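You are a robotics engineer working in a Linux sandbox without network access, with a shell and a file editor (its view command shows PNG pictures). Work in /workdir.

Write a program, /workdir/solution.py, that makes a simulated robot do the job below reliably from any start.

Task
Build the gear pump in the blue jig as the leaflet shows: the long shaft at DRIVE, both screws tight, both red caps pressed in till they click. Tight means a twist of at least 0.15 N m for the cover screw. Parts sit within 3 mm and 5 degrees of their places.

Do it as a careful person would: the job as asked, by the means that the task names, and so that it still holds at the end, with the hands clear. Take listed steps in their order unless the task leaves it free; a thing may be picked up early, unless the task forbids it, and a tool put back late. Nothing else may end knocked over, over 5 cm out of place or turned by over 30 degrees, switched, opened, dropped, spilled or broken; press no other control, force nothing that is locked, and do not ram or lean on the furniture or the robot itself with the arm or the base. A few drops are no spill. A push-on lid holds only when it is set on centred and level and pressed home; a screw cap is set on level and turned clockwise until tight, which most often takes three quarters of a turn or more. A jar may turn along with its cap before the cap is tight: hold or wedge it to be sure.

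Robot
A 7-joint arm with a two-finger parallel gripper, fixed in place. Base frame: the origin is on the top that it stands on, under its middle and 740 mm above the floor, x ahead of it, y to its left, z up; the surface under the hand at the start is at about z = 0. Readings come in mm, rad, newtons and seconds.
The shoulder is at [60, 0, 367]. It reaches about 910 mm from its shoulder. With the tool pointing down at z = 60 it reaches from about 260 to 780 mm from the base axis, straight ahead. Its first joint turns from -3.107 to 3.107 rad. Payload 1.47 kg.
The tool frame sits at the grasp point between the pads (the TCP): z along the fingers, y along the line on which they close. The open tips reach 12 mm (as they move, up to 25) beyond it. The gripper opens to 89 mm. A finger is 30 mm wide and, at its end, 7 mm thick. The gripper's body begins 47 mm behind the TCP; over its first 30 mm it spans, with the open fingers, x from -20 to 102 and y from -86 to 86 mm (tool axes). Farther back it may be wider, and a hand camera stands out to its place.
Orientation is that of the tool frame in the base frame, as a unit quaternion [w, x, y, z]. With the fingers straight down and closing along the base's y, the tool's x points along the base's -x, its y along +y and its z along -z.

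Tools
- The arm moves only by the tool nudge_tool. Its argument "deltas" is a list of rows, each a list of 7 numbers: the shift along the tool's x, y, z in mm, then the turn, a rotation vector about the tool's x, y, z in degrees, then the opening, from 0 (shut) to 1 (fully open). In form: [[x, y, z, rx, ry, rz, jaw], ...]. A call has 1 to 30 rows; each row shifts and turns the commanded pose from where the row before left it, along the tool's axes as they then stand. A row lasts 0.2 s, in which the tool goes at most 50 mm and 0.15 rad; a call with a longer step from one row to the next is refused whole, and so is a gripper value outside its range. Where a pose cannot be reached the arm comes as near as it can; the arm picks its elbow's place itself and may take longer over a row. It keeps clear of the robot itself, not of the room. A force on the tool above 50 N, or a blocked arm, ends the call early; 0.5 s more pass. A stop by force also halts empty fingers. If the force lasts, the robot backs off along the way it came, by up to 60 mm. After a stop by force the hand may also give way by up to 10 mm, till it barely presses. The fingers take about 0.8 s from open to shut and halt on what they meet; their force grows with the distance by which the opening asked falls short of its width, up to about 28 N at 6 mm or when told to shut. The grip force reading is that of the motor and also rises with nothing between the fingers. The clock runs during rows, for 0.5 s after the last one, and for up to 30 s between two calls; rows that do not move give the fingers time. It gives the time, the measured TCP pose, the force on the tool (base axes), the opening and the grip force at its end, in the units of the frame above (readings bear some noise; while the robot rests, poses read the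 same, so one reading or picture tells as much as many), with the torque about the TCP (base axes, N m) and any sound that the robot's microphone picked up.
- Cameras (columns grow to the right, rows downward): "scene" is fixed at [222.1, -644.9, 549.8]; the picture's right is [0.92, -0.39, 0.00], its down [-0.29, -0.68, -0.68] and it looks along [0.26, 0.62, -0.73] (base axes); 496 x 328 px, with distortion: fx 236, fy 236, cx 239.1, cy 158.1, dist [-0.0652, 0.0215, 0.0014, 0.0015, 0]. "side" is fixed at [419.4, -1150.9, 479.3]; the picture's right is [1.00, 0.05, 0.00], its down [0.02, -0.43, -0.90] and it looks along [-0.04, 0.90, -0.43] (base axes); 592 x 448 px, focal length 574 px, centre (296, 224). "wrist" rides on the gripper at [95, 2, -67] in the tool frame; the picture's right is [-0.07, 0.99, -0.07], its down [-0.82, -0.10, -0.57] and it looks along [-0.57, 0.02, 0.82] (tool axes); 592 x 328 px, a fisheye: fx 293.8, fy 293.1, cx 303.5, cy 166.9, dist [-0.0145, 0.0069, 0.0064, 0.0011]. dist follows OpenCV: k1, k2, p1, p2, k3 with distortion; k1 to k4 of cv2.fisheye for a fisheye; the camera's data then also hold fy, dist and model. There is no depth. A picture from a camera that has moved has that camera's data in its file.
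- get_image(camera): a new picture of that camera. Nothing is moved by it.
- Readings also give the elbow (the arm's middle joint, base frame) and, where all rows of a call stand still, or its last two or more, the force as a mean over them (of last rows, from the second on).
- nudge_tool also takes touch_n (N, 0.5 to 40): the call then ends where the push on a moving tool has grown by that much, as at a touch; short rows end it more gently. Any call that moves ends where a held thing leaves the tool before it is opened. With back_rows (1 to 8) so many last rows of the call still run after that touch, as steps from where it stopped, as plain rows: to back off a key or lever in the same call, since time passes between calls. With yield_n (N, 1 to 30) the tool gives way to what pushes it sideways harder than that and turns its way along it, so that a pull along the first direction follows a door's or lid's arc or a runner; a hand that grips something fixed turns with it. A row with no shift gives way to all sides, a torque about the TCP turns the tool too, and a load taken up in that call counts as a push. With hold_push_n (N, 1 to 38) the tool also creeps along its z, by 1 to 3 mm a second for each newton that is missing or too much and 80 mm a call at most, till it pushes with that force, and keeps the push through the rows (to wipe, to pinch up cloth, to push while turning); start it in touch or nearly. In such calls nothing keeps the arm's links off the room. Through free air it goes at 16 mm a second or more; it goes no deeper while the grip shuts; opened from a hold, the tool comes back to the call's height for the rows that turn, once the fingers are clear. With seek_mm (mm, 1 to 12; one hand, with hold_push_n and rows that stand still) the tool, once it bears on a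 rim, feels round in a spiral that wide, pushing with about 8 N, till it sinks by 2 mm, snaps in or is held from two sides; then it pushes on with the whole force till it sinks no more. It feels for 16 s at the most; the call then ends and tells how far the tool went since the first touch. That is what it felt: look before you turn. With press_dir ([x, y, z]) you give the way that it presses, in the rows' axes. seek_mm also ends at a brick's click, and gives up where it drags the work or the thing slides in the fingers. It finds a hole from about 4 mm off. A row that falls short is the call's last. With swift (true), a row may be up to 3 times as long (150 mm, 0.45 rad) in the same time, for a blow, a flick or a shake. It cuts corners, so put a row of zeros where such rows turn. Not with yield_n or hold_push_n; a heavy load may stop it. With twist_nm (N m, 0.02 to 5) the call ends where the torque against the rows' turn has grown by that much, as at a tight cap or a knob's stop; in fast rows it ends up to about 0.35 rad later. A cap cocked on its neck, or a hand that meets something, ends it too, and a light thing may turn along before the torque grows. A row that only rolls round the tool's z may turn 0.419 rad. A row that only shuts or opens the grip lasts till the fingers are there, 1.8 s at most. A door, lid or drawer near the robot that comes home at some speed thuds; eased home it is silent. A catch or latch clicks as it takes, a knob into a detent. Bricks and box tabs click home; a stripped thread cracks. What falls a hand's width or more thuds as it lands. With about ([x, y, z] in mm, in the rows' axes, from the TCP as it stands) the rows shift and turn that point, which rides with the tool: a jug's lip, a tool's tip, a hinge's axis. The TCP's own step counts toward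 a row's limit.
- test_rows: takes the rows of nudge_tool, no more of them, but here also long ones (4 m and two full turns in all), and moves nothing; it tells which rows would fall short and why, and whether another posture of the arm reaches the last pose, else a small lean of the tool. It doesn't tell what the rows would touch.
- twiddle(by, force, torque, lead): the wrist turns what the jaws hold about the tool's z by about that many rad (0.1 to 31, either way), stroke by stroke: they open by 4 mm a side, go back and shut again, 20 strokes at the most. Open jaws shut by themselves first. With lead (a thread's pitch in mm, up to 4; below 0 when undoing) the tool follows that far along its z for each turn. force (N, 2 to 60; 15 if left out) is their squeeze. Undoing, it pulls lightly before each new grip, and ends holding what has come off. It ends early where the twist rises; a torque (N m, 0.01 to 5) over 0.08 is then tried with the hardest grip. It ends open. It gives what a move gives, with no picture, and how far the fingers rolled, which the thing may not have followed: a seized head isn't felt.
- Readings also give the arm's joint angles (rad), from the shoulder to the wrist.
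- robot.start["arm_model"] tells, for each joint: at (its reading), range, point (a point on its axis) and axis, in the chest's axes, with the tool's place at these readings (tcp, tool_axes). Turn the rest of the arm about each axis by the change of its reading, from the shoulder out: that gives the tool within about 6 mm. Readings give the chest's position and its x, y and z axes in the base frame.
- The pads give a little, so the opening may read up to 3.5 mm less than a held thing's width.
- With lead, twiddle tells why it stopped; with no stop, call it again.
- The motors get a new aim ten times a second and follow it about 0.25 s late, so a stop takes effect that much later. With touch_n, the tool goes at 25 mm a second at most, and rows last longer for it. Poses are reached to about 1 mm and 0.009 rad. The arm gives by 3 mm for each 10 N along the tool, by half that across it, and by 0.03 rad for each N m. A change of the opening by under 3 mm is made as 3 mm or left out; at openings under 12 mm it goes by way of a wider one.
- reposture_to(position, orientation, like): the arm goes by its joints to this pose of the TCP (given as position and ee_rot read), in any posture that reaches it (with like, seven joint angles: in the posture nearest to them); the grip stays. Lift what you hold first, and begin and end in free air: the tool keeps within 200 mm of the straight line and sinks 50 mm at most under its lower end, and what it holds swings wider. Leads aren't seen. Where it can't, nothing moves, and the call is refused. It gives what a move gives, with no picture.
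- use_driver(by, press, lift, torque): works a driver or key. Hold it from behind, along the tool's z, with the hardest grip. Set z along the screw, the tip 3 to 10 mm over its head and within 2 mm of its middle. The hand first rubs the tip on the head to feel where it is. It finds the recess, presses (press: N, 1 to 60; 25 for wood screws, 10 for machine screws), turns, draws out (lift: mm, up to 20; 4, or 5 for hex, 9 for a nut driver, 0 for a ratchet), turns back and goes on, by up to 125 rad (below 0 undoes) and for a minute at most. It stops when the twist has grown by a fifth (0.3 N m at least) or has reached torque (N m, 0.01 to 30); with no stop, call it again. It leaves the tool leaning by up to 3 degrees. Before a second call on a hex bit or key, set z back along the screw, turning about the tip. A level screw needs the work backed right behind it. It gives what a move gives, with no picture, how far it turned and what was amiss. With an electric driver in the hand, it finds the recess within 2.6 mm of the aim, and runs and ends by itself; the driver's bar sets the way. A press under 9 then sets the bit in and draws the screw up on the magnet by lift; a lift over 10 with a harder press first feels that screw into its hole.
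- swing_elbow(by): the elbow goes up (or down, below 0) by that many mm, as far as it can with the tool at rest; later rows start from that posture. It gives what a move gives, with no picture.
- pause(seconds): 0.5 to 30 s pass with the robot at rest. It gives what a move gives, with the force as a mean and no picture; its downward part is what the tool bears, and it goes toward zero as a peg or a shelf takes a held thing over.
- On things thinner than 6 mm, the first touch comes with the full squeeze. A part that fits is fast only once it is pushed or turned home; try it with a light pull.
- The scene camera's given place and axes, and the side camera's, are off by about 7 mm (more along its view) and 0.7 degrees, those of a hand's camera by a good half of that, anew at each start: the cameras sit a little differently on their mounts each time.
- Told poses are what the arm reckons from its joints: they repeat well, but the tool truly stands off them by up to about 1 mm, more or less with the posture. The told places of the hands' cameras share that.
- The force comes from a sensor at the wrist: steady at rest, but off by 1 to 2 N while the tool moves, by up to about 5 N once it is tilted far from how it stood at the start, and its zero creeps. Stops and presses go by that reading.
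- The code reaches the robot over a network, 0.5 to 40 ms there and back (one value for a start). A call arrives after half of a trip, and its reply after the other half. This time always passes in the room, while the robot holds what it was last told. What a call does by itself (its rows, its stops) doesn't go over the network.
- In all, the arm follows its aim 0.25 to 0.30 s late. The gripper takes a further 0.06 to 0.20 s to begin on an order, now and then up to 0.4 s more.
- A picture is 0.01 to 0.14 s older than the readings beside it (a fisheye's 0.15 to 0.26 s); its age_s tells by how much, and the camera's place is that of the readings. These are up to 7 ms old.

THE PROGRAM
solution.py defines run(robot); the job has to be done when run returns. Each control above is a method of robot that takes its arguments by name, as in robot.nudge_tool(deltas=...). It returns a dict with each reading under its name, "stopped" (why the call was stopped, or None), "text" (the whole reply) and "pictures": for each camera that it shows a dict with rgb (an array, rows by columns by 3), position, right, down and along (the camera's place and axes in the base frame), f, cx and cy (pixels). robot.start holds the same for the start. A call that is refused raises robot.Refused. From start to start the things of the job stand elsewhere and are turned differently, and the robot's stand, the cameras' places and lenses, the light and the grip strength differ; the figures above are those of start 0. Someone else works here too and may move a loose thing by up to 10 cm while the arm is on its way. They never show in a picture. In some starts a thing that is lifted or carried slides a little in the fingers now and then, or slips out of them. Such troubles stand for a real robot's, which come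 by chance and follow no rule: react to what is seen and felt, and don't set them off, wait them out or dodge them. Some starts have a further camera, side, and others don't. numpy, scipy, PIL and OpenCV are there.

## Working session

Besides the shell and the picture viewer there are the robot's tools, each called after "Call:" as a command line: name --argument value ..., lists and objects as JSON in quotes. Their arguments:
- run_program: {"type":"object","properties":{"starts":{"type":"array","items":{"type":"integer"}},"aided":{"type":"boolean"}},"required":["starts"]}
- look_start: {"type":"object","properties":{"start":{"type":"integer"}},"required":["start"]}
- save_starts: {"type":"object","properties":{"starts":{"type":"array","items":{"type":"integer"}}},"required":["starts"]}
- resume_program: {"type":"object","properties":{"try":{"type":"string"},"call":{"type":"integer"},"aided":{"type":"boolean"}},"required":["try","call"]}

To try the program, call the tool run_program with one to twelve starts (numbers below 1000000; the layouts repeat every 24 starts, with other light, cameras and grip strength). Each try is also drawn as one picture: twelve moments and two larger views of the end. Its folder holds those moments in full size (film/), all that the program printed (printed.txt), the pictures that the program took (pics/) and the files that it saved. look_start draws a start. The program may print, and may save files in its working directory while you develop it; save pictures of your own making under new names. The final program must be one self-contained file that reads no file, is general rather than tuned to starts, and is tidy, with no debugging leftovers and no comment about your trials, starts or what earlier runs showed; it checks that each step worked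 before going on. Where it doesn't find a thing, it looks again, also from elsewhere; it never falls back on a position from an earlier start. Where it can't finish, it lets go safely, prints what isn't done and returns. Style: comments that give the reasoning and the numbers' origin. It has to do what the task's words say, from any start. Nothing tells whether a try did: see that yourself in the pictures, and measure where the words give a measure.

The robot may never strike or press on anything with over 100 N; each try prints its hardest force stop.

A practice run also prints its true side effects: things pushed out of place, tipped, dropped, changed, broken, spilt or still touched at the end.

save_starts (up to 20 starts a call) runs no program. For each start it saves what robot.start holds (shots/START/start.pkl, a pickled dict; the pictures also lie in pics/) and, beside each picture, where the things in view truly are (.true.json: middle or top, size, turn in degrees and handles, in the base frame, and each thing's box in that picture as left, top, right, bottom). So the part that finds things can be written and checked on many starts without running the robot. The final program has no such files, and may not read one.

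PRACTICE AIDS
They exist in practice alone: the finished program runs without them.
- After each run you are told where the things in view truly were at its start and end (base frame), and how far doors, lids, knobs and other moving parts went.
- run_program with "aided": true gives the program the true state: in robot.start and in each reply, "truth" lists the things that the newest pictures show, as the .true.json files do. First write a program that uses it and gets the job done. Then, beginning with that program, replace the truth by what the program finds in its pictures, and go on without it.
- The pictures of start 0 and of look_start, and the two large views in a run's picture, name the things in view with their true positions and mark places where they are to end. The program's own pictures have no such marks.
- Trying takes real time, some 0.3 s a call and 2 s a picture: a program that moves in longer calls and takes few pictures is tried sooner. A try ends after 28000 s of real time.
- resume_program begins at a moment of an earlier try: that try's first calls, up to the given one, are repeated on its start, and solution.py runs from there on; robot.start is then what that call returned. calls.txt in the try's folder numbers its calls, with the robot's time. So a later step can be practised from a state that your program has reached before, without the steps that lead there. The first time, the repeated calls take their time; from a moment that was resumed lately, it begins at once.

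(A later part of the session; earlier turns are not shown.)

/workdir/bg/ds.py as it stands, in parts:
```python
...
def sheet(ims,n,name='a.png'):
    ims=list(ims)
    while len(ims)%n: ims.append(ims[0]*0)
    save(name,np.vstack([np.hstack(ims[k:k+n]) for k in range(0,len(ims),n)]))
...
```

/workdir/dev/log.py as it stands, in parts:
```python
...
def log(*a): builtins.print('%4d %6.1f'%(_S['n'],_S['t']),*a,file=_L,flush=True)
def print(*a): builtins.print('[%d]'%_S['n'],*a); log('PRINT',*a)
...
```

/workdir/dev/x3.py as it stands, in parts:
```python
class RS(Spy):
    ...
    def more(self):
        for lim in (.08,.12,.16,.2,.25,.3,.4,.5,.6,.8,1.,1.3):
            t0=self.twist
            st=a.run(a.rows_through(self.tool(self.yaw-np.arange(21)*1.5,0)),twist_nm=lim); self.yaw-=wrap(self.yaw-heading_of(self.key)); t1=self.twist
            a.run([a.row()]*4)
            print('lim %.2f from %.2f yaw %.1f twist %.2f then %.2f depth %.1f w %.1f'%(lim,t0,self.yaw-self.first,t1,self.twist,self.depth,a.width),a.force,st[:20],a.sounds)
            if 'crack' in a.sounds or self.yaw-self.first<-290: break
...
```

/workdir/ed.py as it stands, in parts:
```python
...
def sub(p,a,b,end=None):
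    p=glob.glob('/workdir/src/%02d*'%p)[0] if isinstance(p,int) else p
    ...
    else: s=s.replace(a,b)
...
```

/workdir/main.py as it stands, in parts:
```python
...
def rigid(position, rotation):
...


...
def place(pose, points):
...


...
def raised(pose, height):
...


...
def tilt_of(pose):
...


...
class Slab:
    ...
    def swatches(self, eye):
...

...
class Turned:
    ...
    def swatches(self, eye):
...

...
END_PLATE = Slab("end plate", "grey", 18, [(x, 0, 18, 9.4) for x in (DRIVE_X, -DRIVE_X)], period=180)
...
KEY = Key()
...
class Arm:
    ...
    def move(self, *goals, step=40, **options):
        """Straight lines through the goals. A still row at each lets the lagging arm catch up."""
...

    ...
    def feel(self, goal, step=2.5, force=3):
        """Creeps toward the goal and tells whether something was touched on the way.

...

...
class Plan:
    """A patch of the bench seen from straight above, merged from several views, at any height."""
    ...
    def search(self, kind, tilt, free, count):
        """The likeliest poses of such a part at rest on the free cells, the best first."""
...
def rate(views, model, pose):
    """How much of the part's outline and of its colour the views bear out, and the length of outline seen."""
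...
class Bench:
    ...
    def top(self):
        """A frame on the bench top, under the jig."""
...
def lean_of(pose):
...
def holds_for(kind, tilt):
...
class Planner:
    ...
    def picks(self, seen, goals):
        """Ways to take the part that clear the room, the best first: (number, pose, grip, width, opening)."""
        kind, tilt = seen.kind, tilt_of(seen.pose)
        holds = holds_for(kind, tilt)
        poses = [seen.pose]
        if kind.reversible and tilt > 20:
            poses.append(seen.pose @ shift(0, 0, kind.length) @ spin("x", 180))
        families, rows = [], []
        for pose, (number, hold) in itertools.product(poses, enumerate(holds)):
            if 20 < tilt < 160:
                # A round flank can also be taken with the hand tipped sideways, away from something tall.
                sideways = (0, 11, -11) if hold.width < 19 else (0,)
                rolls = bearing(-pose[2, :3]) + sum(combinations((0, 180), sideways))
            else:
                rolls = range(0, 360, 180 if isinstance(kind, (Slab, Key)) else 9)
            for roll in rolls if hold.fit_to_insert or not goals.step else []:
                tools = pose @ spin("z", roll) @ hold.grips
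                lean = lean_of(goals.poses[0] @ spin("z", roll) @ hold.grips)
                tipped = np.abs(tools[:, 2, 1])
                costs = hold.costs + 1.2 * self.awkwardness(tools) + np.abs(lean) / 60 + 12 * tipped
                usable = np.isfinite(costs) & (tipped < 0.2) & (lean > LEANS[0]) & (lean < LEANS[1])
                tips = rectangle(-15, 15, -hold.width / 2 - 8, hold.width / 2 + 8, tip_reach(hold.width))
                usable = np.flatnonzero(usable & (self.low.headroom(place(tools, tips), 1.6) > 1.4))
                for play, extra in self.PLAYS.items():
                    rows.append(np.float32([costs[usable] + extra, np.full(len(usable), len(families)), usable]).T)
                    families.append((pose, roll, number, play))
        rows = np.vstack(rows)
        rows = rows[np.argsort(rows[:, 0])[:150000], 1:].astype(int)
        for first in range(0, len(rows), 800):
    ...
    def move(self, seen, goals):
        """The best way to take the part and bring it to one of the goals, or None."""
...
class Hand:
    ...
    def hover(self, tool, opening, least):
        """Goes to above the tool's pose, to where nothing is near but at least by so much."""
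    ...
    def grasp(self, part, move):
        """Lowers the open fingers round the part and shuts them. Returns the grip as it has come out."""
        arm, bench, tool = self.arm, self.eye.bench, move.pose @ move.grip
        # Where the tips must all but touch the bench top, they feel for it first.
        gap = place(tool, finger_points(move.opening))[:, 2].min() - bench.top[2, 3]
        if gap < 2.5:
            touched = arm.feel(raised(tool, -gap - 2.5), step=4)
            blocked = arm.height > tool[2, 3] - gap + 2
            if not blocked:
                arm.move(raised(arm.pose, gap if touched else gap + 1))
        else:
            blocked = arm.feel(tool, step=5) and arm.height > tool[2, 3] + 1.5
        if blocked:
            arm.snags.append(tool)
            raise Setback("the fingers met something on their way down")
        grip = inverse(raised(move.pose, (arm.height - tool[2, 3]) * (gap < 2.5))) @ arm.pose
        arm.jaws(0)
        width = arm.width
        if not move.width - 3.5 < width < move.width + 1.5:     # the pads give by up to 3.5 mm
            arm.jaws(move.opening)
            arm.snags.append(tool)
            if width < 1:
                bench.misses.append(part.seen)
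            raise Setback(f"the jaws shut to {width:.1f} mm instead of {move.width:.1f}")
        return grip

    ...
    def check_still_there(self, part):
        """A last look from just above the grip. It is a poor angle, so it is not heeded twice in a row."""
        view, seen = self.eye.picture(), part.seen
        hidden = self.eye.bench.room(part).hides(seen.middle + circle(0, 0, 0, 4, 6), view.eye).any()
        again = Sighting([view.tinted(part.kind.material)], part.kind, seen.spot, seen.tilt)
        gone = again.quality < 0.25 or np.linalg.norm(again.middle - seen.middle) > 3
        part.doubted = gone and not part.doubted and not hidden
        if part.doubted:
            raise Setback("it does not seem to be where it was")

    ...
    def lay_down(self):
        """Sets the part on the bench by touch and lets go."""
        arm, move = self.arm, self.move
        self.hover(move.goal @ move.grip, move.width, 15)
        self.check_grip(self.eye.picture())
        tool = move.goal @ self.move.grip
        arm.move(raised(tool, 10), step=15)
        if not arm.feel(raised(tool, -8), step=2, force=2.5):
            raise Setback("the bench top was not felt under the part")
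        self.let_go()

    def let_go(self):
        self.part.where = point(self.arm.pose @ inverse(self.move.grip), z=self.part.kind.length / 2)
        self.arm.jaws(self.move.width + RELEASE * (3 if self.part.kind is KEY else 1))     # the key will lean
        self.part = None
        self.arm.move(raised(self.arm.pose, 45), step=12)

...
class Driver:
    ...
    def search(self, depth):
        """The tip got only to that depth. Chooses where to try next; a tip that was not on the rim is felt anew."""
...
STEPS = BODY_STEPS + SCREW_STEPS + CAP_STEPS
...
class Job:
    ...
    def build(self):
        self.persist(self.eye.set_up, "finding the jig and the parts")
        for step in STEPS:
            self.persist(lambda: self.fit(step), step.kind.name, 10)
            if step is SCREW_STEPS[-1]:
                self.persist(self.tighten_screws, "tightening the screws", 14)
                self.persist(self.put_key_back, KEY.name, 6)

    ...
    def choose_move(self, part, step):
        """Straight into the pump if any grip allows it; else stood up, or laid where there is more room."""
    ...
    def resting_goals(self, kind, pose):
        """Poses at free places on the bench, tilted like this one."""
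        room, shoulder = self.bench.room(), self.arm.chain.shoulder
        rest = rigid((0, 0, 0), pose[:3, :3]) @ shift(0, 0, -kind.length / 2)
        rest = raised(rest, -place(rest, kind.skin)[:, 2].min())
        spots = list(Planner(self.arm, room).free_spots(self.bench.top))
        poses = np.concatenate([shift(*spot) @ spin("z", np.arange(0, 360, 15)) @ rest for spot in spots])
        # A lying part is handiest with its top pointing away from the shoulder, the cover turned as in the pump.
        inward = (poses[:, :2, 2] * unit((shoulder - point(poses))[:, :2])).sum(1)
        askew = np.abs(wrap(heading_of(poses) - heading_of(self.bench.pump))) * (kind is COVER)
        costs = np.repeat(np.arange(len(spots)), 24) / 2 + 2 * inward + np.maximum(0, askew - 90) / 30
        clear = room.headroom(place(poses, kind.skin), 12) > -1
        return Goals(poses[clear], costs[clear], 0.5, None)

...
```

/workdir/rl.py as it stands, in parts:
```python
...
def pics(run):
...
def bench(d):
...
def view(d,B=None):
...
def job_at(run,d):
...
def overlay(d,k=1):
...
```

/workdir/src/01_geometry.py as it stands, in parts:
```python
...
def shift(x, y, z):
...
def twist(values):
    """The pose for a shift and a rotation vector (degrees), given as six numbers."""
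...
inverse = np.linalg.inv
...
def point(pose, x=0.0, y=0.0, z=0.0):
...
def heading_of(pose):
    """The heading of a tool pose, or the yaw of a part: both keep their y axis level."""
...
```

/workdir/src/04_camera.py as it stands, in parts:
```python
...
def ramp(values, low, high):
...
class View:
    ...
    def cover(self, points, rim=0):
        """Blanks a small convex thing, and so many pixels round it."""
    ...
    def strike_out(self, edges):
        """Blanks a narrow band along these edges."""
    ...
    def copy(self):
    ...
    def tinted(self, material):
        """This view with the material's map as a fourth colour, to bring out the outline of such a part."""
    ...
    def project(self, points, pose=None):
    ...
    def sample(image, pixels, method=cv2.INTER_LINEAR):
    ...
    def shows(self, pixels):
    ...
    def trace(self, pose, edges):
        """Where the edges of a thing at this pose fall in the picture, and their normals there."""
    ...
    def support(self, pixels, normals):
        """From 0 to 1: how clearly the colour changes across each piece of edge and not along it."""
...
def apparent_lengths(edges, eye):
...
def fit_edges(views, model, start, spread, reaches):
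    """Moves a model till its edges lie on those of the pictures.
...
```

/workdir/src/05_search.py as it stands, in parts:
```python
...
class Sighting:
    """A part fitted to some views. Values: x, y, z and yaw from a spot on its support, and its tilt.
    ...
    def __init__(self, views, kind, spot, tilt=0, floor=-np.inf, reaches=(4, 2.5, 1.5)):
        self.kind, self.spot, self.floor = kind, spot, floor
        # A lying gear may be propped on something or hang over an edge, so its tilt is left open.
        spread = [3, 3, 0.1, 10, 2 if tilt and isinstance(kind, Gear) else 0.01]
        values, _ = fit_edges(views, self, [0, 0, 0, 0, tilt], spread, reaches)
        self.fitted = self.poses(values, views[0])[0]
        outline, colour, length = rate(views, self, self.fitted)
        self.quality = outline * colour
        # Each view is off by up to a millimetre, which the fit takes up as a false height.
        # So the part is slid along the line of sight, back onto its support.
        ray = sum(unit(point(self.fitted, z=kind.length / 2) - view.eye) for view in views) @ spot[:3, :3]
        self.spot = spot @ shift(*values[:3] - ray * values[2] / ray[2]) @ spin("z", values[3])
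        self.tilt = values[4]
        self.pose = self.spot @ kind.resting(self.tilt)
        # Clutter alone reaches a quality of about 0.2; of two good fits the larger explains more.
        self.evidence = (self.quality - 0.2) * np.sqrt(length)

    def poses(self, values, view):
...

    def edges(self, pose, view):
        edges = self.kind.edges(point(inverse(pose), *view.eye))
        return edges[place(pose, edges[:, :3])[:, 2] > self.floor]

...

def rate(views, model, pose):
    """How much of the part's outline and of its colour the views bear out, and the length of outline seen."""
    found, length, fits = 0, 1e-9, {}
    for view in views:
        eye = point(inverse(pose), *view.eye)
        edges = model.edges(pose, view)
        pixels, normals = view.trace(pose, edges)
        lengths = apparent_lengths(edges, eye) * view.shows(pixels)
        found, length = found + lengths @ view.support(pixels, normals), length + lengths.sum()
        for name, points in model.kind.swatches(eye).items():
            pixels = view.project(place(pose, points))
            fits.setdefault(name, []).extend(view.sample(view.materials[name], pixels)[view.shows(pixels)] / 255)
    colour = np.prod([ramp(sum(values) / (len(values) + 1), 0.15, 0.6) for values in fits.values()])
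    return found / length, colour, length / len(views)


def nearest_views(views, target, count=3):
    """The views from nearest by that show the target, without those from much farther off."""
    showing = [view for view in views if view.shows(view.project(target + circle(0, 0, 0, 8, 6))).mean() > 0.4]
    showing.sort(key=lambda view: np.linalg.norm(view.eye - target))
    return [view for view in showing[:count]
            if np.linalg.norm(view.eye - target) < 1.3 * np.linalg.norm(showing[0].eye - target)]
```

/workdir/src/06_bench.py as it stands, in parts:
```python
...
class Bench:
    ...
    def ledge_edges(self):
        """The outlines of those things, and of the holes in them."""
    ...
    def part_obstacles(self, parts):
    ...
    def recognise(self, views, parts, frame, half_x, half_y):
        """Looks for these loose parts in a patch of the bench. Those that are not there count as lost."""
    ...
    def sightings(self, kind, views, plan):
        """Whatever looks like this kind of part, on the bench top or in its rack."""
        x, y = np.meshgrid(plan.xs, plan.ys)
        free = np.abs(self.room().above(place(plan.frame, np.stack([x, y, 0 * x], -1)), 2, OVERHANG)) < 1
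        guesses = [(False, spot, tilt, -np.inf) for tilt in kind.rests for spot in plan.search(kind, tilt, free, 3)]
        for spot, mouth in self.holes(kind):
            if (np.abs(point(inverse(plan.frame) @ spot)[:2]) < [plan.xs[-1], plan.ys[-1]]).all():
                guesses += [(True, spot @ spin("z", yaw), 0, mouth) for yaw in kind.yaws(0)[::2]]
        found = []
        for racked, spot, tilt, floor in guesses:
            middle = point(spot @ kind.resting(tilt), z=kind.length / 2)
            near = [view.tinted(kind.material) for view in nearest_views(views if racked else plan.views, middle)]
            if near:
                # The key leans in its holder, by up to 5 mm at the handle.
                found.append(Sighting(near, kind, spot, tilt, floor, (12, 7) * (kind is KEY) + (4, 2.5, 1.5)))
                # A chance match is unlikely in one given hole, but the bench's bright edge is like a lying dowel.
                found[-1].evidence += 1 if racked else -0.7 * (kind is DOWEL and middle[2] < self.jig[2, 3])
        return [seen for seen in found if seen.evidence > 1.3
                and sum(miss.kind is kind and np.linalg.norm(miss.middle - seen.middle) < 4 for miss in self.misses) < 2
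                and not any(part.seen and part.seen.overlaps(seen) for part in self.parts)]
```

View /workdir/v/a.png

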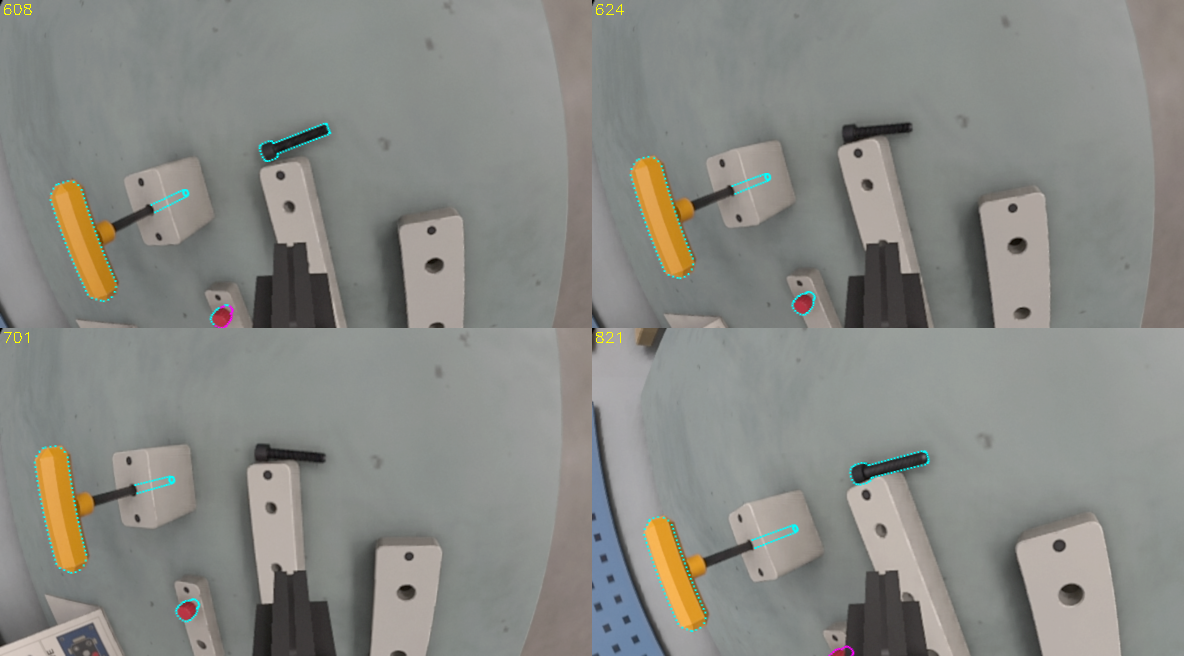

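```bash
cd /workdir && cat > t51.py <<'E'
import glob,re
n=0;tot=0
for r in sorted(glob.glob('runs/0[34]*_start*')):
    try: L=open(r+'/log.txt').read().splitlines()
    except: continue
    if not any('set_up' in l for l in L[:10]): continue
    tot+=1; out=[]
    for i,l in enumerate(L):
        if 'PRINT' in l and 'slipped' in l:
            name=l.split('PRINT ')[1].split(':')[0]
            m=re.search(r'\[([^\]]*)\]',L[i-1]); at=[round(float(x)) for x in m.group(1).split()] if m else None
            nxt=next((x for x in L[i:] if 'RECOGNISE' in x),'')
            ev=re.search(r'ev([\d.]+)|LOST',nxt)
            out.append('%s@%s%s %s'%(name[:7],l.split()[0],at,ev and ev.group(0)) if name in('end plate','housing','cover') else name[:5])
    if out: n+=1; print(r[5:],'; '.join(out))
print(n,tot)
E
python3 t51.py
```

```text
030_start10 bush
030_start12 idler; idler
032_start24 screw
032_start36 idler; screw; screw
039_start22 end pla@96[-59, -118, 37] ev14.8; end pla@116[-6, -13, 51] LOST; tight
039_start25 bush; screw
039_start45 end pla@94[-1, -49, 51] ev13.8; cover@441[-133, -127, 128] ev15.8
040_start38 cover@484[-12, -199, 108] ev14.6
040_start42 tight; tight
040_start47 housing@1289[-129, -39, 36] ev15.0; tight
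040_start49 screw; cap
044_start52 drive; screw
044_start56 end pla@105[-133, -39, 42] ev13.6; end pla@125[3, 0, 57] ev1.7
044_start57 dowel; screw; screw; screw
14 66
```

```bash
cd /workdir && sed -n 1,205p src/04_camera.py
```

```text
# ---------------------------------------------------------------------------------------------
# Pictures
# ---------------------------------------------------------------------------------------------

def ramp(values, low, high):
    return np.clip((values - low) / (high - low), 0, 1)


class View:
    """A picture with its camera. Colours are kept as logarithms: light then only adds to them."""

    def __init__(self, picture, mount=np.eye(4), hand=None):
        self.picture = picture
        axes = np.array([picture["right"], picture["down"], picture["along"]]).T
        self.told = rigid(picture["position"], axes)
        self.pose = self.told @ mount
        # The 6 keeps the grain in black areas from turning into large steps.
        self.colour = np.log(cv2.GaussianBlur(picture["rgb"].astype(np.float32), (0, 0), 0.6) + 6)
        self.clear = np.zeros(self.colour.shape[:2], np.uint8)
        self.clear[3:-3, 3:-3] = 1
        self.top_colour, self.materials = None, {}
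        if hand is not None:
            self.mask_hand(*hand)

    def mask_hand(self, tool, opening):
        """Blanks the fingers and their links, with room for the error of the camera's mount."""
        inner, tip = opening / 2, tip_reach(opening)
        slack = 1.0 if np.abs(self.pose - self.told).max() > 1e-6 else 5.0
        for side in (-1, 1):
            for outer, near, far in ((7, 0, 15), (13, 14, 40), (20, 33, 55), (45, 50, 75)):
                corners = block((-16 - slack, 16 + slack), (inner - slack, inner + outer + slack),
                                (tip - far, tip - near + slack), 100) * [1, side, 1]
                self.cover(place(tool, corners))

    def cover(self, points, rim=0):
        """Blanks a small convex thing, and so many pixels round it."""
        hull = cv2.convexHull(np.round(self.project(points)).astype(np.int32))
        cv2.fillConvexPoly(self.clear, hull, 0)
        cv2.polylines(self.clear, [hull], True, 0, 2 * rim + 1)

    def blank(self, corners):
        """Blanks a flat polygon, as far as it lies ahead; its sides are curved in the picture."""
        rim = sides(corners, 0, 5)[:, :3]
        rim = rim[(rim - self.eye) @ self.pose[:3, 2] > 0]
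        if len(rim):
            cv2.fillPoly(self.clear, [np.round(self.project(rim)).astype(np.int32)], 0)

    def strike_out(self, edges):
        """Blanks a narrow band along these edges."""
        ends = self.project(edges[:, None, :3] + [[-0.5], [0.5]] * edges[:, None, 3:])
        cv2.polylines(self.clear, list(np.round(ends[(np.abs(ends) < 1000).all((1, 2))]).astype(np.int32)), False, 0, 4)

    def copy(self):
        twin = copy.copy(self)
        twin.clear = self.clear.copy()
        return twin

    def learn_materials(self, top_points):
        """Maps from 0 to 255 of how well each pixel fits each material, given points of the bench top.

        Colours are taken relative to that top's, which cancels the light and the camera's cast.
        """
        pixels = self.project(top_points)
        samples = self.sample(self.colour, pixels)[self.shows(pixels)]
        self.top_colour = np.median(samples if len(samples) > 5 else self.colour[self.clear > 0], 0)
        red, green, blue = cv2.split(cv2.GaussianBlur(self.colour, (0, 0), 0.7) - self.top_colour)
        warm, yellow = red - green, green - blue
        grey = ramp(np.hypot(warm - 0.09, yellow + 0.05), 0.4, 0.2)
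        # The top is a little green even in shadow, and bare steel is not.
        steel = grey * ramp(0.6 * warm - 0.4 * yellow, 0.005, 0.06)
        maps = {
            "red": ramp(warm, 0.35, 0.9),
            "yellow": ramp(yellow, 0.3, 0.6),
            "brass": ramp(warm + yellow, 0.15, 0.4) * ramp(warm, 0.9, 0.6) * ramp(warm, -0.05, 0.1),
            "green": ramp(-warm, 0.1, 0.25) * ramp(yellow, -0.05, 0.08),
            "black": grey * ramp(green, -0.3, -0.9),
            "grey": grey,
            "steel": steel,
            "bright": steel * ramp(green, -0.7, -0.3)}
        self.materials = {name: np.round(255 * image).astype(np.uint8) for name, image in maps.items()}

    def tinted(self, material):
        """This view with the material's map as a fourth colour, to bring out the outline of such a part."""
        twin = copy.copy(self)
        tint = np.float32(0.3 / 255) * self.materials[material]
        if material == "yellow":        # strong enough to outweigh the edges between the handle's facets
            _, green, blue = cv2.split(np.exp(self.colour - self.top_colour))
            tint = np.log(1 + 4 * np.maximum(green - blue, 0))
        twin.colour = np.dstack([self.colour, self.top_colour.mean() + tint])
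        return twin

    @property
    def eye(self):
        return point(self.pose)

    def project(self, points, pose=None):
        pose = self.pose if pose is None else pose
        x, y, z = np.moveaxis((points - pose[:3, 3]) @ pose[:3, :3], -1, 0)
        lens = self.picture
        off_axis = np.arctan2(np.hypot(x, y), z)
        if lens.get("model") == "fisheye":
            bent = off_axis * np.polyval([*lens["dist"][::-1], 1], off_axis ** 2)
            u, v = np.array([x, y]) * bent / (np.hypot(x, y) + 1e-9)
        else:
            k1, k2, p1, p2, k3 = lens["dist"] if lens.get("dist") is not None else np.zeros(5)
            x, y = np.array([x, y]) / np.maximum(z, 1)
            r2 = x * x + y * y
            radial = np.polyval([k3, k2, k1, 1], r2)
            u = x * radial + 2 * p1 * x * y + p2 * (r2 + 2 * x * x)
            v = y * radial + p1 * (r2 + 2 * y * y) + 2 * p2 * x * y
        pixels = np.stack([lens["cx"] + lens["f"] * u, lens["cy"] + lens.get("fy", lens["f"]) * v], -1)
        # Beyond 1.05 rad the fisheye's corners are black and the other lens models fold back.
        return np.where(off_axis[..., None] < 1.05, pixels, pixels * 0 + 5000 * unit(np.stack([u, v], -1)))

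    @staticmethod
    def sample(image, pixels, method=cv2.INTER_LINEAR):
        # cv2.remap takes maps of under 32767 rows, so the pixels go in as rows of 512.
        flat = pixels.reshape(-1, 2).astype(np.float32)
        padded = np.vstack([flat, np.zeros((512 - len(flat) % 512, 2), np.float32)]).reshape(-1, 512, 2)
        values = cv2.remap(image, padded, None, method, borderMode=cv2.BORDER_REPLICATE)
        return values.reshape(-1, *image.shape[2:])[:len(flat)].reshape(pixels.shape[:-1] + image.shape[2:])

    def shows(self, pixels):
        return self.sample(self.clear, pixels, cv2.INTER_NEAREST) > 0

    def plan(self, images, frame, xs, ys):
        """The images as seen from straight above, on the plane z = 0 of the frame, and what of it is in view."""
        strips = np.array_split(np.stack(np.meshgrid(xs, ys, [0]), -1)[:, :, 0], 8)
        pixels = np.concatenate([self.project(place(frame, strip)).astype(np.float32) for strip in strips])
        return [self.sample(image, pixels) for image in images] + [self.shows(pixels)]

    def trace(self, pose, edges):
        """Where the edges of a thing at this pose fall in the picture, and their normals there."""
        pixels = self.project(place(pose, edges[:, :3]))
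        along = unit(self.project(place(pose, edges[:, :3] + 0.1 * edges[:, 3:])) - pixels)
        return pixels, along[..., ::-1] * [1, -1]

    def support(self, pixels, normals):
        """From 0 to 1: how clearly the colour changes across each piece of edge and not along it."""
        across, along = (np.mean((self.sample(self.colour, pixels + way) - self.sample(self.colour, pixels - way)) ** 2, -1)
                         for way in (normals, normals[..., ::-1] * [1, -1]))
        return np.maximum(across - 2 * along, 0) / (across + along + 0.08 ** 2)     # grain gives about 0.03

    def find_edges(self, pixels, normals, reach):
        """The strongest step of colour near each pixel, along its normal, and a weight for it."""
        offsets = np.arange(-reach - 1, reach + 1.01, 0.25)
        lines = pixels[:, None] + offsets[:, None] * normals[:, None]
        sideways = (normals[:, ::-1] * [1, -1])[:, None]
        # Blur is symmetric in plain brightness, so the step is located there.
        profile = sum(np.exp(self.sample(self.colour, lines + k * sideways, cv2.INTER_CUBIC)) for k in (-0.7, 0, 0.7))
        steps = np.linalg.norm(profile[:, 4:] - profile[:, :-4], axis=2)
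        contrast = steps / np.linalg.norm(profile[:, 2:-2], axis=2)
        offsets = offsets[2:-2]
        peaks = (steps[:, 1:-1] >= steps[:, 2:]) & (steps[:, 1:-1] >= steps[:, :-2])
        merit = (contrast * np.exp(-0.5 * (offsets / reach) ** 2))[:, 1:-1] * peaks
        rows, best = np.arange(len(pixels)), merit.argmax(1) + 1
        before, at, after = (steps[rows, best + k] for k in (-1, 0, 1))
        offset = offsets[best] + 0.125 * np.clip((before - after) / (before - 2 * at + after - 1e-6), -1, 1)
        found = pixels + offset[:, None] * normals
        return found, np.clip(contrast[rows, best] / 0.12, 0, 1) * peaks.any(1) * self.shows(found)


def apparent_lengths(edges, eye):
    return np.linalg.norm(np.cross(edges[:, 3:], unit(eye - edges[:, :3])), axis=1)


def fit_edges(views, model, start, spread, reaches):
    """Moves a model till its edges lie on those of the pictures.

    model.poses(values, view) gives the thing's pose and the camera's, model.edges(pose, view) the
    edges that can be seen. The spread says how far each value is expected to be from its start.
    Returns the values and the share of the edges that were found within a pixel.
    """
    values = start = np.array(start, float)
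    for reach in reaches:
        matches = []
        for view in views:
            pose, view.pose = model.poses(values, view)
            edges = model.edges(pose, view)
            pixels, normals = view.trace(pose, edges)
            seen = view.shows(pixels) & (apparent_lengths(edges, point(inverse(pose), *view.eye)) > 0.8)
            if seen.any():
                matches.append((view, edges[seen, :3], normals[seen],
                                *view.find_edges(pixels[seen], normals[seen], reach)))
        if not matches:
            return values, 0.0
        weights = np.concatenate([match[-1] for match in matches])

        def misses(trial):
            rows = []
            for view, points, normals, found, _ in matches:
                pose, camera = model.poses(trial, view)
                rows.append(((view.project(place(pose, points), camera) - found) * normals).sum(1))
            return np.concatenate(rows)

        values = least_squares(lambda trial: np.r_[misses(trial) * weights, 0.3 * (trial - start) / spread],
                               values, loss="cauchy", f_scale=max(0.4, reach / 4), max_nfev=12).x
    return values, float(np.mean(weights * (np.abs(misses(values)) < 1)))


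# ---------------------------------------------------------------------------------------------
# The jig
# ---------------------------------------------------------------------------------------------
# Its frame sits in the middle of its top, with the DRIVE mark on the -y side.
```

```bash
cd /workdir && cp -r src v/src_bak7 && grep -n "^def \|^class " src/01_geometry.py | tr '\n' ' ' && sed -n '/^def raised/,/^def between/p' src/01_geometry.py | head -40 && cat > t52.py <<'E'
from rl import *
np.set_printoptions(precision=1, suppress=True, linewidth=200)
class Propped(Sighting):
    def __init__(self, views, kind, guess):
        self.kind, self.spot, self.floor = kind, guess, -np.inf
        values, _ = fit_edges(views, self, np.zeros(6), [10,10,10,20,20,10], (12,7,4,2.5,1.5))
        self.pose = self.fitted = self.poses(values, views[0])[0]
        outline, colour, length = rate(views, self, self.fitted)
        self.quality = outline * colour
        self.evidence = (self.quality - 0.2) * np.sqrt(length)
    def poses(self, values, view):
        return self.spot @ shift(0,0,self.kind.length) @ twist(values) @ shift(0,0,-self.kind.length), view.pose
D=pics('044_start56'); ns=[n for n in D if n>126 and 'close_views' in D[n]['tag']]
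for a,b in zip(ns[::2],ns[1::2]):
    B=bench(D[b]); V=[view(D[a],B),view(D[b],B)]; t=time.time(); found=[]
    for lev in (5,15,25,35):
        plan=Plan(V,B.top@shift(-50,0,lev),100,100)
        for spot in plan.search(END_PLATE,0,np.ones((len(plan.ys),len(plan.xs))),2):
            found.append(Propped([v.tinted('grey') for v in V],END_PLATE,spot))
    found.sort(key=lambda s:-s.evidence); s=found[0]; P=inverse(B.jig)@s.pose
    print(a,b,len(found),'%.1fs'%(time.time()-t),np.array([s.evidence for s in found[:6]]),'q %.2f'%s.quality,point(P,z=9),'yaw %.0f'%heading_of(P),np.degrees(np.arcsin(P[2,:2])))
E
python3 t52.py
```

```text
21:class Setback(Exception): 25:class NoWay(Setback): 29:class CannotFinish(Exception): 37:def shift(x, y, z): 44:def spin(axis, degrees): 53:def rigid(position, rotation): 59:def twist(values): 64:def untwist(pose): 71:def between(start, goal, count): 77:def place(pose, points): 81:def point(pose, x=0.0, y=0.0, z=0.0): 85:def raised(pose, height): 89:def facing(heading, lean=0.0): 94:def bearing(vector): 98:def heading_of(pose): 103:def tilt_of(pose): 107:def wrap(degrees, period=360): 111:def unit(vectors): 115:def combinations(*axes): 120:def block(xs, ys, zs, spacing): 125:def circle(x, y, z, radius, count=24): 130:def rectangle(x0, x1, y0, y1, z=0.0): 134:def loop(points): 139:def stretch(start, end, spacing=2.5): 147:def sides(corners, inset, spacing): def raised(pose, height):
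    return shift(0, 0, height) @ pose


def facing(heading, lean=0.0):
    """Tool axes. The camera looks toward the heading; a lean above 0 swings the fingers that way."""
    return spin("z", heading) @ spin("y", 180 - np.asarray(lean, float))


def bearing(vector):
    return np.degrees(np.arctan2(vector[..., 1], vector[..., 0]))


def heading_of(pose):
    """The heading of a tool pose, or the yaw of a part: both keep their y axis level."""
    return bearing(pose[..., :3, 1]) - 90


def tilt_of(pose):
    return np.degrees(np.arccos(np.clip(pose[..., 2, 2], -1, 1)))


def wrap(degrees, period=360):
    return (degrees + period / 2) % period - period / 2


def unit(vectors):
    return vectors / (np.linalg.norm(vectors, axis=-1, keepdims=True) + 1e-9)


def combinations(*axes):
    """All combinations of the given values, as one flat array for each axis."""
    return [grid.ravel() for grid in np.meshgrid(*[np.asarray(a, float) for a in axes], indexing="ij")]


def block(xs, ys, zs, spacing):
    axes = [np.linspace(a, b, int(np.ceil(abs(b - a) / spacing)) + 1) for a, b in (xs, ys, zs)]
    return np.stack(combinations(*axes), -1)


129 133 24 2.8s [11.6 11.6 11.6  9.6  9.6  9.6] q 0.79 [-130.2   77.1   -3.2] yaw -193 [-0.4  0.1]
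137 141 24 2.7s [13.1 13.1 13.1 13.1 13.1 13.1] q 0.83 [-80.3 -17.5  10.7] yaw -4 [16.2  1.5]
152 156 24 2.6s [11.8 11.8 11.8 11.8 11.8 11.7] q 0.77 [-80.6  -0.6  11. ] yaw 0 [16.1  1. ]
168 172 24 2.7s [13.3 13.3 13.3 13.3 13.3 13.3] q 0.84 [-83.  -10.7  10.3] yaw 2 [15.9  0.6]
182 186 24 2.6s [12.9 12.9 12.9 12.9 12.9 12.9] q 0.82 [-88.9 -12.    9. ] yaw -179 [-14.2  -2.2]
198 202 24 2.8s [14.  13.9 13.9 13.9 13.9 13.9] q 0.88 [-87.6 -29.3   9.7] yaw -2 [10.  10.2]
213 217 24 2.7s [12.4 12.3 12.3 12.3 12.  12. ] q 0.80 [-95.8   0.2   9.2] yaw 2 [13.2  0.7]
221 225 24 2.7s [13.1 13.1 13.1 13.1 13.  11.5] q 0.83 [-95.9   0.3   9.2] yaw -178 [-13.3  -1. ]
236 240 24 2.6s [13.6 13.6 13.5 13.5 13.5  3.7] q 0.85 [-105.4   11.4    4. ] yaw -177 [-7.4 -0.9]
244 248 24 2.5s [13.8 13.8 13.8 13.7 13.7  9.8] q 0.86 [-105.5   11.7    4.6] yaw 3 [7.7 1. ]
```

```bash
cd /workdir && cat > e7.py <<'E'
from ed import sub
sub(5,'''    def edges(self, pose, view):
        edges = self.kind.edges(point(inverse(pose), *view.eye))''','''    def again(self, views):
        return Sighting(views, self.kind, self.spot, self.tilt)

    def edges(self, pose, view):
        edges = self.kind.edges(point(inverse(pose), *view.eye))''')
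sub(5,'''        self.fitted = self.poses(values, views[0])[0]
        outline, colour, length = rate(views, self, self.fitted)
        self.quality = outline * colour
''','''        self.fitted = self.poses(values, views[0])[0]
        self.quality, self.evidence = self.rate(views)
''')
sub(5,'''        # Clutter alone reaches a quality of about 0.2; of two good fits the larger explains more.
        self.evidence = (self.quality - 0.2) * np.sqrt(length)
''','')
sub(5,'''

def rate(views, model, pose):''','''
    def rate(self, views):
        """How much of the part's outline and colour the views bear out, from 0 to 1, and what that weighs."""
        found, length, fits = 0, 1e-9, {}
        for view in views:
            eye = point(inverse(self.fitted), *view.eye)
            edges = self.edges(self.fitted, view)
            pixels, normals = view.trace(self.fitted, edges)
            lengths = apparent_lengths(edges, eye) * view.shows(pixels)
            found, length = found + lengths @ view.support(pixels, normals), length + lengths.sum()
            for name, points in self.kind.swatches(eye).items():
                pixels = view.project(place(self.fitted, points))
                fits.setdefault(name, []).extend(view.sample(view.materials[name], pixels)[view.shows(pixels)] / 255)
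        quality = found / length * np.prod([ramp(sum(values) / (len(values) + 1), 0.15, 0.6) for values in fits.values()])
        # Clutter alone reaches a quality of about 0.2; of two good fits the larger explains more.
        return quality, (quality - 0.2) * np.sqrt(length / len(views))


class Propped(Sighting):
    """A slab that has fallen onto something, so that all of its pose is open. Its spot is on the bench top."""

    def __init__(self, views, kind, guess, spot):
        self.kind, self.guess, self.spot, self.floor = kind, guess, spot, -np.inf
        values, _ = fit_edges(views, self, np.zeros(6), [10, 10, 10, 20, 20, 10], (12, 7, 4, 2.5, 1.5))
        self.pose = self.fitted = self.poses(values, views[0])[0]
        self.tilt = tilt_of(self.pose)
        self.quality, evidence = self.rate(views)
        self.evidence = evidence - 2        # with so much freedom, a chance fit comes out better too

    def poses(self, values, view):
        top = shift(0, 0, self.kind.length)
        return self.guess @ top @ twist(values) @ inverse(top), view.pose

    def again(self, views):
        return Sighting(views, self.kind, self.pose)


''',end='def nearest_views(')
sub(6,'''        return [seen for seen in found if seen.evidence > 1.3''','''        # A slab that lies flat gives about 14.
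        if isinstance(kind, Slab) and plan.frame[2, 3] < self.jig[2, 3] - 1 and all(seen.evidence < 10 for seen in found):
            found += self.propped(kind, views, plan)
        return [seen for seen in found if seen.evidence > 1.3''')
open('src/06_bench.py','a').write('')
s=open('src/06_bench.py').read().rstrip('\n')+'''

    def propped(self, kind, views, plan):
        """Whatever looks like this slab at any slant, from the bench top up to the pump's height."""
        views, found = [view.copy() for view in views], []
        for view in views:
            view.strike_out(self.ledge_edges())
            for points in self.part_obstacles([part for part in self.parts if part.seen]):
                view.cover(points)
        for height in range(5, 70, 12):
            level = Plan(views, raised(plan.frame, height), -plan.xs[0], -plan.ys[0])
            for guess in level.search(kind, 0, np.ones((len(plan.ys), len(plan.xs))), 1):
                near = [view.tinted(kind.material) for view in nearest_views(views, point(guess))]
                found += [Propped(near, kind, guess, plan.frame)] if near else []
        return [seen for seen in found if seen.quality > 0.55]


'''
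open('src/06_bench.py','w').write(s)
sub(8,'''            if 20 < tilt < 160:''','''            if 20 < tilt < 160 and not slab:''')
sub(8,'''        holds = holds_for(kind, tilt)
''','''        holds, slab = holds_for(kind, tilt), isinstance(kind, Slab)
''')
sub(8,'''range(0, 360, 180 if isinstance(kind, (Slab, Key)) else 9)''','''range(0, 360, 180 if slab or kind is KEY else 9)''')
sub(8,'''(tipped < 0.2) &''','''(tipped < (0.7 if slab else 0.2)) &''')
sub(9,'''        again = Sighting([view.tinted(part.kind.material)], part.kind, seen.spot, seen.tilt)
''','''        again = seen.again([view.tinted(part.kind.material)])
''')
sub(9,'''        # Where the tips must all but touch''','''        if abs(tool[2, 1]) > 0.1:       # a hand that is tipped sideways comes down aslant, in the plane of its pads
            arm.move(arm.pose @ shift(0, point(inverse(arm.pose) @ tool)[1], 0))
        # Where the tips must all but touch''')
sub(9,'''        """Sets the part on the bench by touch and lets go."""
''','''        """Sets the part on the bench by touch and lets go. It may have slid by a pad's length either way."""
        tool = self.move.goal @ self.move.grip
        self.hover(tool, self.move.width, 20)
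        self.arm.move(raised(tool, 20), step=15)
        self.arm.feel(raised(tool, -25), step=2, force=2.5)
        self.let_go()

''',end='    def let_go(self):')
sub(10,'''        rest = rigid((0, 0, 0), pose[:3, :3]) @ shift(0, 0, -kind.length / 2)
''','''        rest = rigid((0, 0, 0), np.eye(3) if isinstance(kind, Slab) else pose[:3, :3]) @ shift(0, 0, -kind.length / 2)
''')
sub(10,'''"""Poses at free places on the bench, tilted like this one."""''','''"""Poses at free places on the bench: a slab flat, any other part tilted like this pose."""''')
sub(10,'''step.kind.name, 10)''','''step.kind.name, 20)''')
E
cat ed.py; PYTHONPATH=. python3 e7.py && python3 build.py dev/log.py && grep -n "rate(" src/*.py dev/*.py && sed -n '/^class Propped/,/^def nearest_views/p' src/05_search.py | tail -8 && cat > t53.py <<'E'
from rl import *
np.set_printoptions(precision=1, suppress=True, linewidth=200)
run=sys.argv[1]; D=pics(run); ns=[n for n in D if int(sys.argv[2])<n<int(sys.argv[3]) and 'close_views' in D[n]['tag']]
for a,b in zip(ns[::2],ns[1::2]):
    job=job_at(run,D[b]); B=job.bench; V=[view(D[a],B),view(D[b],B)]; t=time.time(); part=B.parts[0]
    B.recognise(V,[part],B.top@shift(-50,0,0),100,100); s=part.seen
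    if not s: print(a,b,'LOST'); continue
    P=inverse(B.jig)@s.pose; m=job.choose_move(part,STEPS[0]); T=m and m.pose@m.grip
    print(a,b,type(s).__name__,'%.1fs'%(time.time()-t),'ev %.1f q %.2f'%(s.evidence,s.quality),point(P,z=9),'yaw %.0f'%heading_of(P),np.degrees(np.arcsin(P[2,:2])),m and (bool(m.step),m.opening,round(lean_of(T)),round(T[2,1],2)))
    c=next((n for n in D if b<n<b+9 and 'still' in D[n]['tag']),None)
    if c: g=s.again([view(D[c],B).tinted('grey')]); print('     again q %.2f'%g.quality,g.middle-s.middle)
E
python3 t53.py 044_start56 110 300
```

```text
import glob
def sub(p,a,b,end=None):
    p=glob.glob('/workdir/src/%02d*'%p)[0] if isinstance(p,int) else p
    s=open(p).read(); assert s.count(a)==1,(p,a,s.count(a))
    if end: i=s.index(a); j=s.index(end,i+len(a)) if end!='EOF' else len(s); s=s[:i]+b+s[j:]
    else: s=s.replace(a,b)
    open(p,'w').write(s)
src/02_parts.py:19:                         for k, (x, y) in enumerate([(36.5, 17.5), (-36.5, 17.5), (-36.5, -17.5), (36.5, -17.5)])])
src/03_robot.py:137:            for number, points in enumerate(self.obstacles, 1):
src/05_search.py:81:        for k, pose in enumerate(spin("z", yaws) @ rest):
src/05_search.py:111:        self.quality, self.evidence = self.rate(views)
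src/05_search.py:141:    def rate(self, views):
src/05_search.py:166:        self.quality, evidence = self.rate(views)
src/07_looking.py:85:        jig = self.calibrate(close, JigModel([]), raised(jig, np.array([-7, 0, 7])), (20, 14, 10))
src/07_looking.py:90:        jig = self.calibrate(close + swept, JigModel(RACKS, height), [jig], ())
src/07_looking.py:107:    def calibrate(self, views, model, guesses, reaches):
src/08_grips.py:140:        for pose, (number, hold) in itertools.product(poses, enumerate(holds)):
        top = shift(0, 0, self.kind.length)
        return self.guess @ top @ twist(values) @ inverse(top), view.pose

    def again(self, views):
        return Sighting(views, self.kind, self.pose)


def nearest_views(views, target, count=3):
114 129 Propped 2.3s ev 8.2 q 0.77 [-80.6 -18.7   8.4] yaw -4 [15.8 -0.6] (True, 64, -9, np.float64(0.01))
133 137 Propped 2.3s ev 8.6 q 0.78 [-80.2 -17.6  10.4] yaw -184 [-16.4  -1. ] (True, 64, -9, np.float64(-0.02))
141 152 LOST
156 168 Sighting 2.8s ev 3.4 q 0.42 [-83.2 -10.4  -1. ] yaw 2 [0. 0.] (True, 64, 0, np.float64(0.0))
172 182 Sighting 2.8s ev 3.4 q 0.41 [-88.3 -12.6  -1. ] yaw 0 [0. 0.] (True, 64, 0, np.float64(0.0))
186 198 Sighting 2.9s ev 1.8 q 0.30 [-89.8 -33.2  -1. ] yaw -188 [0. 0.] (True, 64, 0, np.float64(0.0))
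202 213 Sighting 2.8s ev 1.7 q 0.29 [-89.2 -29.9  -1. ] yaw -184 [0. 0.] (True, 64, 0, np.float64(0.0))
217 221 Propped 2.7s ev 9.9 q 0.82 [-95.9   0.2   9.1] yaw 2 [13.2  0.7] (True, 64, -6, np.float64(-0.01))
     again q 0.05 [-0.2 -0.7  0.1]
225 236 Sighting 2.5s ev 4.8 q 0.47 [-105.9   11.6   -1. ] yaw -178 [0. 0.] None
240 244 Propped 2.5s ev 10.4 q 0.83 [-106.    11.2    3.1] yaw 3 [6.8 0.7] (True, 64, 0, np.float64(-0.01))
```

```bash
cd /workdir && python3 t53.py 044_start56 126 300; ./ev 039_start22 110 160; python3 rl.py 044_start56 148 232 2>&1 | tail -1; grep -n "still" runs/044_start56/log.txt | grep PIC
```

```text
129 133 Propped 2.6s ev 6.2 q 0.68 [-79.7 -17.5  10.8] yaw -4 [16.6  1. ] (True, 64, -10, np.float64(-0.02))
137 141 Propped 2.8s ev 10.3 q 0.84 [-80.3 -17.5  10.8] yaw -184 [-16.2  -1.8] (True, 64, -9, np.float64(-0.03))
     again q 0.13 [-1.2 -0.1 -0.2]
152 156 Propped 2.8s ev 8.8 q 0.77 [-80.6  -0.5  10.9] yaw 1 [15.9  0.9] (True, 64, -9, np.float64(-0.02))
     again q 0.18 [-2.4  0.3 -0.6]
168 172 Propped 2.8s ev 9.9 q 0.84 [-82.9 -10.7  10.3] yaw -178 [-15.7  -0.5] (True, 64, -9, np.float64(-0.01))
     again q 0.31 [-1.8  3.  -1. ]
182 186 Propped 3.0s ev 9.7 q 0.81 [-88.9 -11.9   8.9] yaw 1 [13.7  2.6] (True, 64, -7, np.float64(-0.04))
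     again q 0.19 [2.2 1.  0.3]
198 202 Propped 2.9s ev 11.2 q 0.88 [-87.6 -29.2   9.8] yaw -182 [-10.1 -10.3] (True, 64, -10, np.float64(-0.18))
     again q 0.05 [0.6 1.1 0.1]
213 217 Propped 2.9s ev 9.7 q 0.79 [-95.7   0.1   9.2] yaw -178 [-13.2  -0.7] (True, 64, -6, np.float64(-0.01))
221 225 Propped 2.8s ev 10.1 q 0.82 [-95.9   0.3   9.2] yaw 2 [13.3  0.9] (True, 64, -6, np.float64(-0.02))
     again q 0.04 [-0.1 -1.   0.1]
236 240 Propped 3.0s ev 10.7 q 0.85 [-105.3   11.4    4. ] yaw 3 [7.2 1.1] (True, 64, 0, np.float64(-0.02))
244 248 Propped 3.1s ev 11.0 q 0.86 [-105.4   11.6    4.5] yaw -177 [-7.7 -0.6] (True, 64, -1, np.float64(-0.01))
 116 186.5 PRINT end plate: the part slipped out of the fingers
 125 200.8 RECOGNISE 2 views 0s end plate LOST
 137 216.0 RECOGNISE 5 views 1s end plate [-39.7 -82.3 -1.] T0 ev14.0
 145 230.8 RECOGNISE 2 views 0s end plate [-39.9 -80.8 -1.] T0 ev12.4
 145 230.8 MOVE end plate 0s seat=(0, 0, 0) pick h163 l0 place h-180 l0 w54.0 open61.0 short-0.0 [-0. 0. 16.1] [0. 0. 0.]
 156 245.4 GRIP end plate tip moved [0.4 1. -4.3] rot [0. 0. -0.] q 0.46
KeyError: 148
106: 102  168.9    fit/advance/take/check_still_there/picture PIC
127: 120  195.8    fit/advance/take/check_still_there/picture PIC
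158: 147  234.2    fit/advance/take/check_still_there/picture PIC
176: 162  256.4    fit/advance/take/check_still_there/picture PIC
194: 177  280.4    fit/advance/take/check_still_there/picture PIC
211: 191  303.4    fit/advance/take/check_still_there/picture PIC
231: 208  325.0    fit/advance/take/check_still_there/picture PIC
256: 229  354.8    fit/advance/take/check_still_there/picture PIC
```

```bash
cd /workdir && cat > t54.py <<'E'
from rl import *
run='044_start56'; D=pics(run); ims=[]
for a,b,c in ((198,202,208),(221,225,229)):
    job=job_at(run,D[b]); B=job.bench; part=B.parts[0]
    B.recognise([view(D[a],B),view(D[b],B)],[part],B.top@shift(-50,0,0),100,100); s=part.seen
    for n in (b,c):
        D[n]['bench']['parts'][0]=('end plate',(s.pose,s.spot,s.tilt,s.floor),None); ims.append(overlay(D[n]))
sheet(ims,2)
E
python3 t54.py
```

```text
(no output)
```

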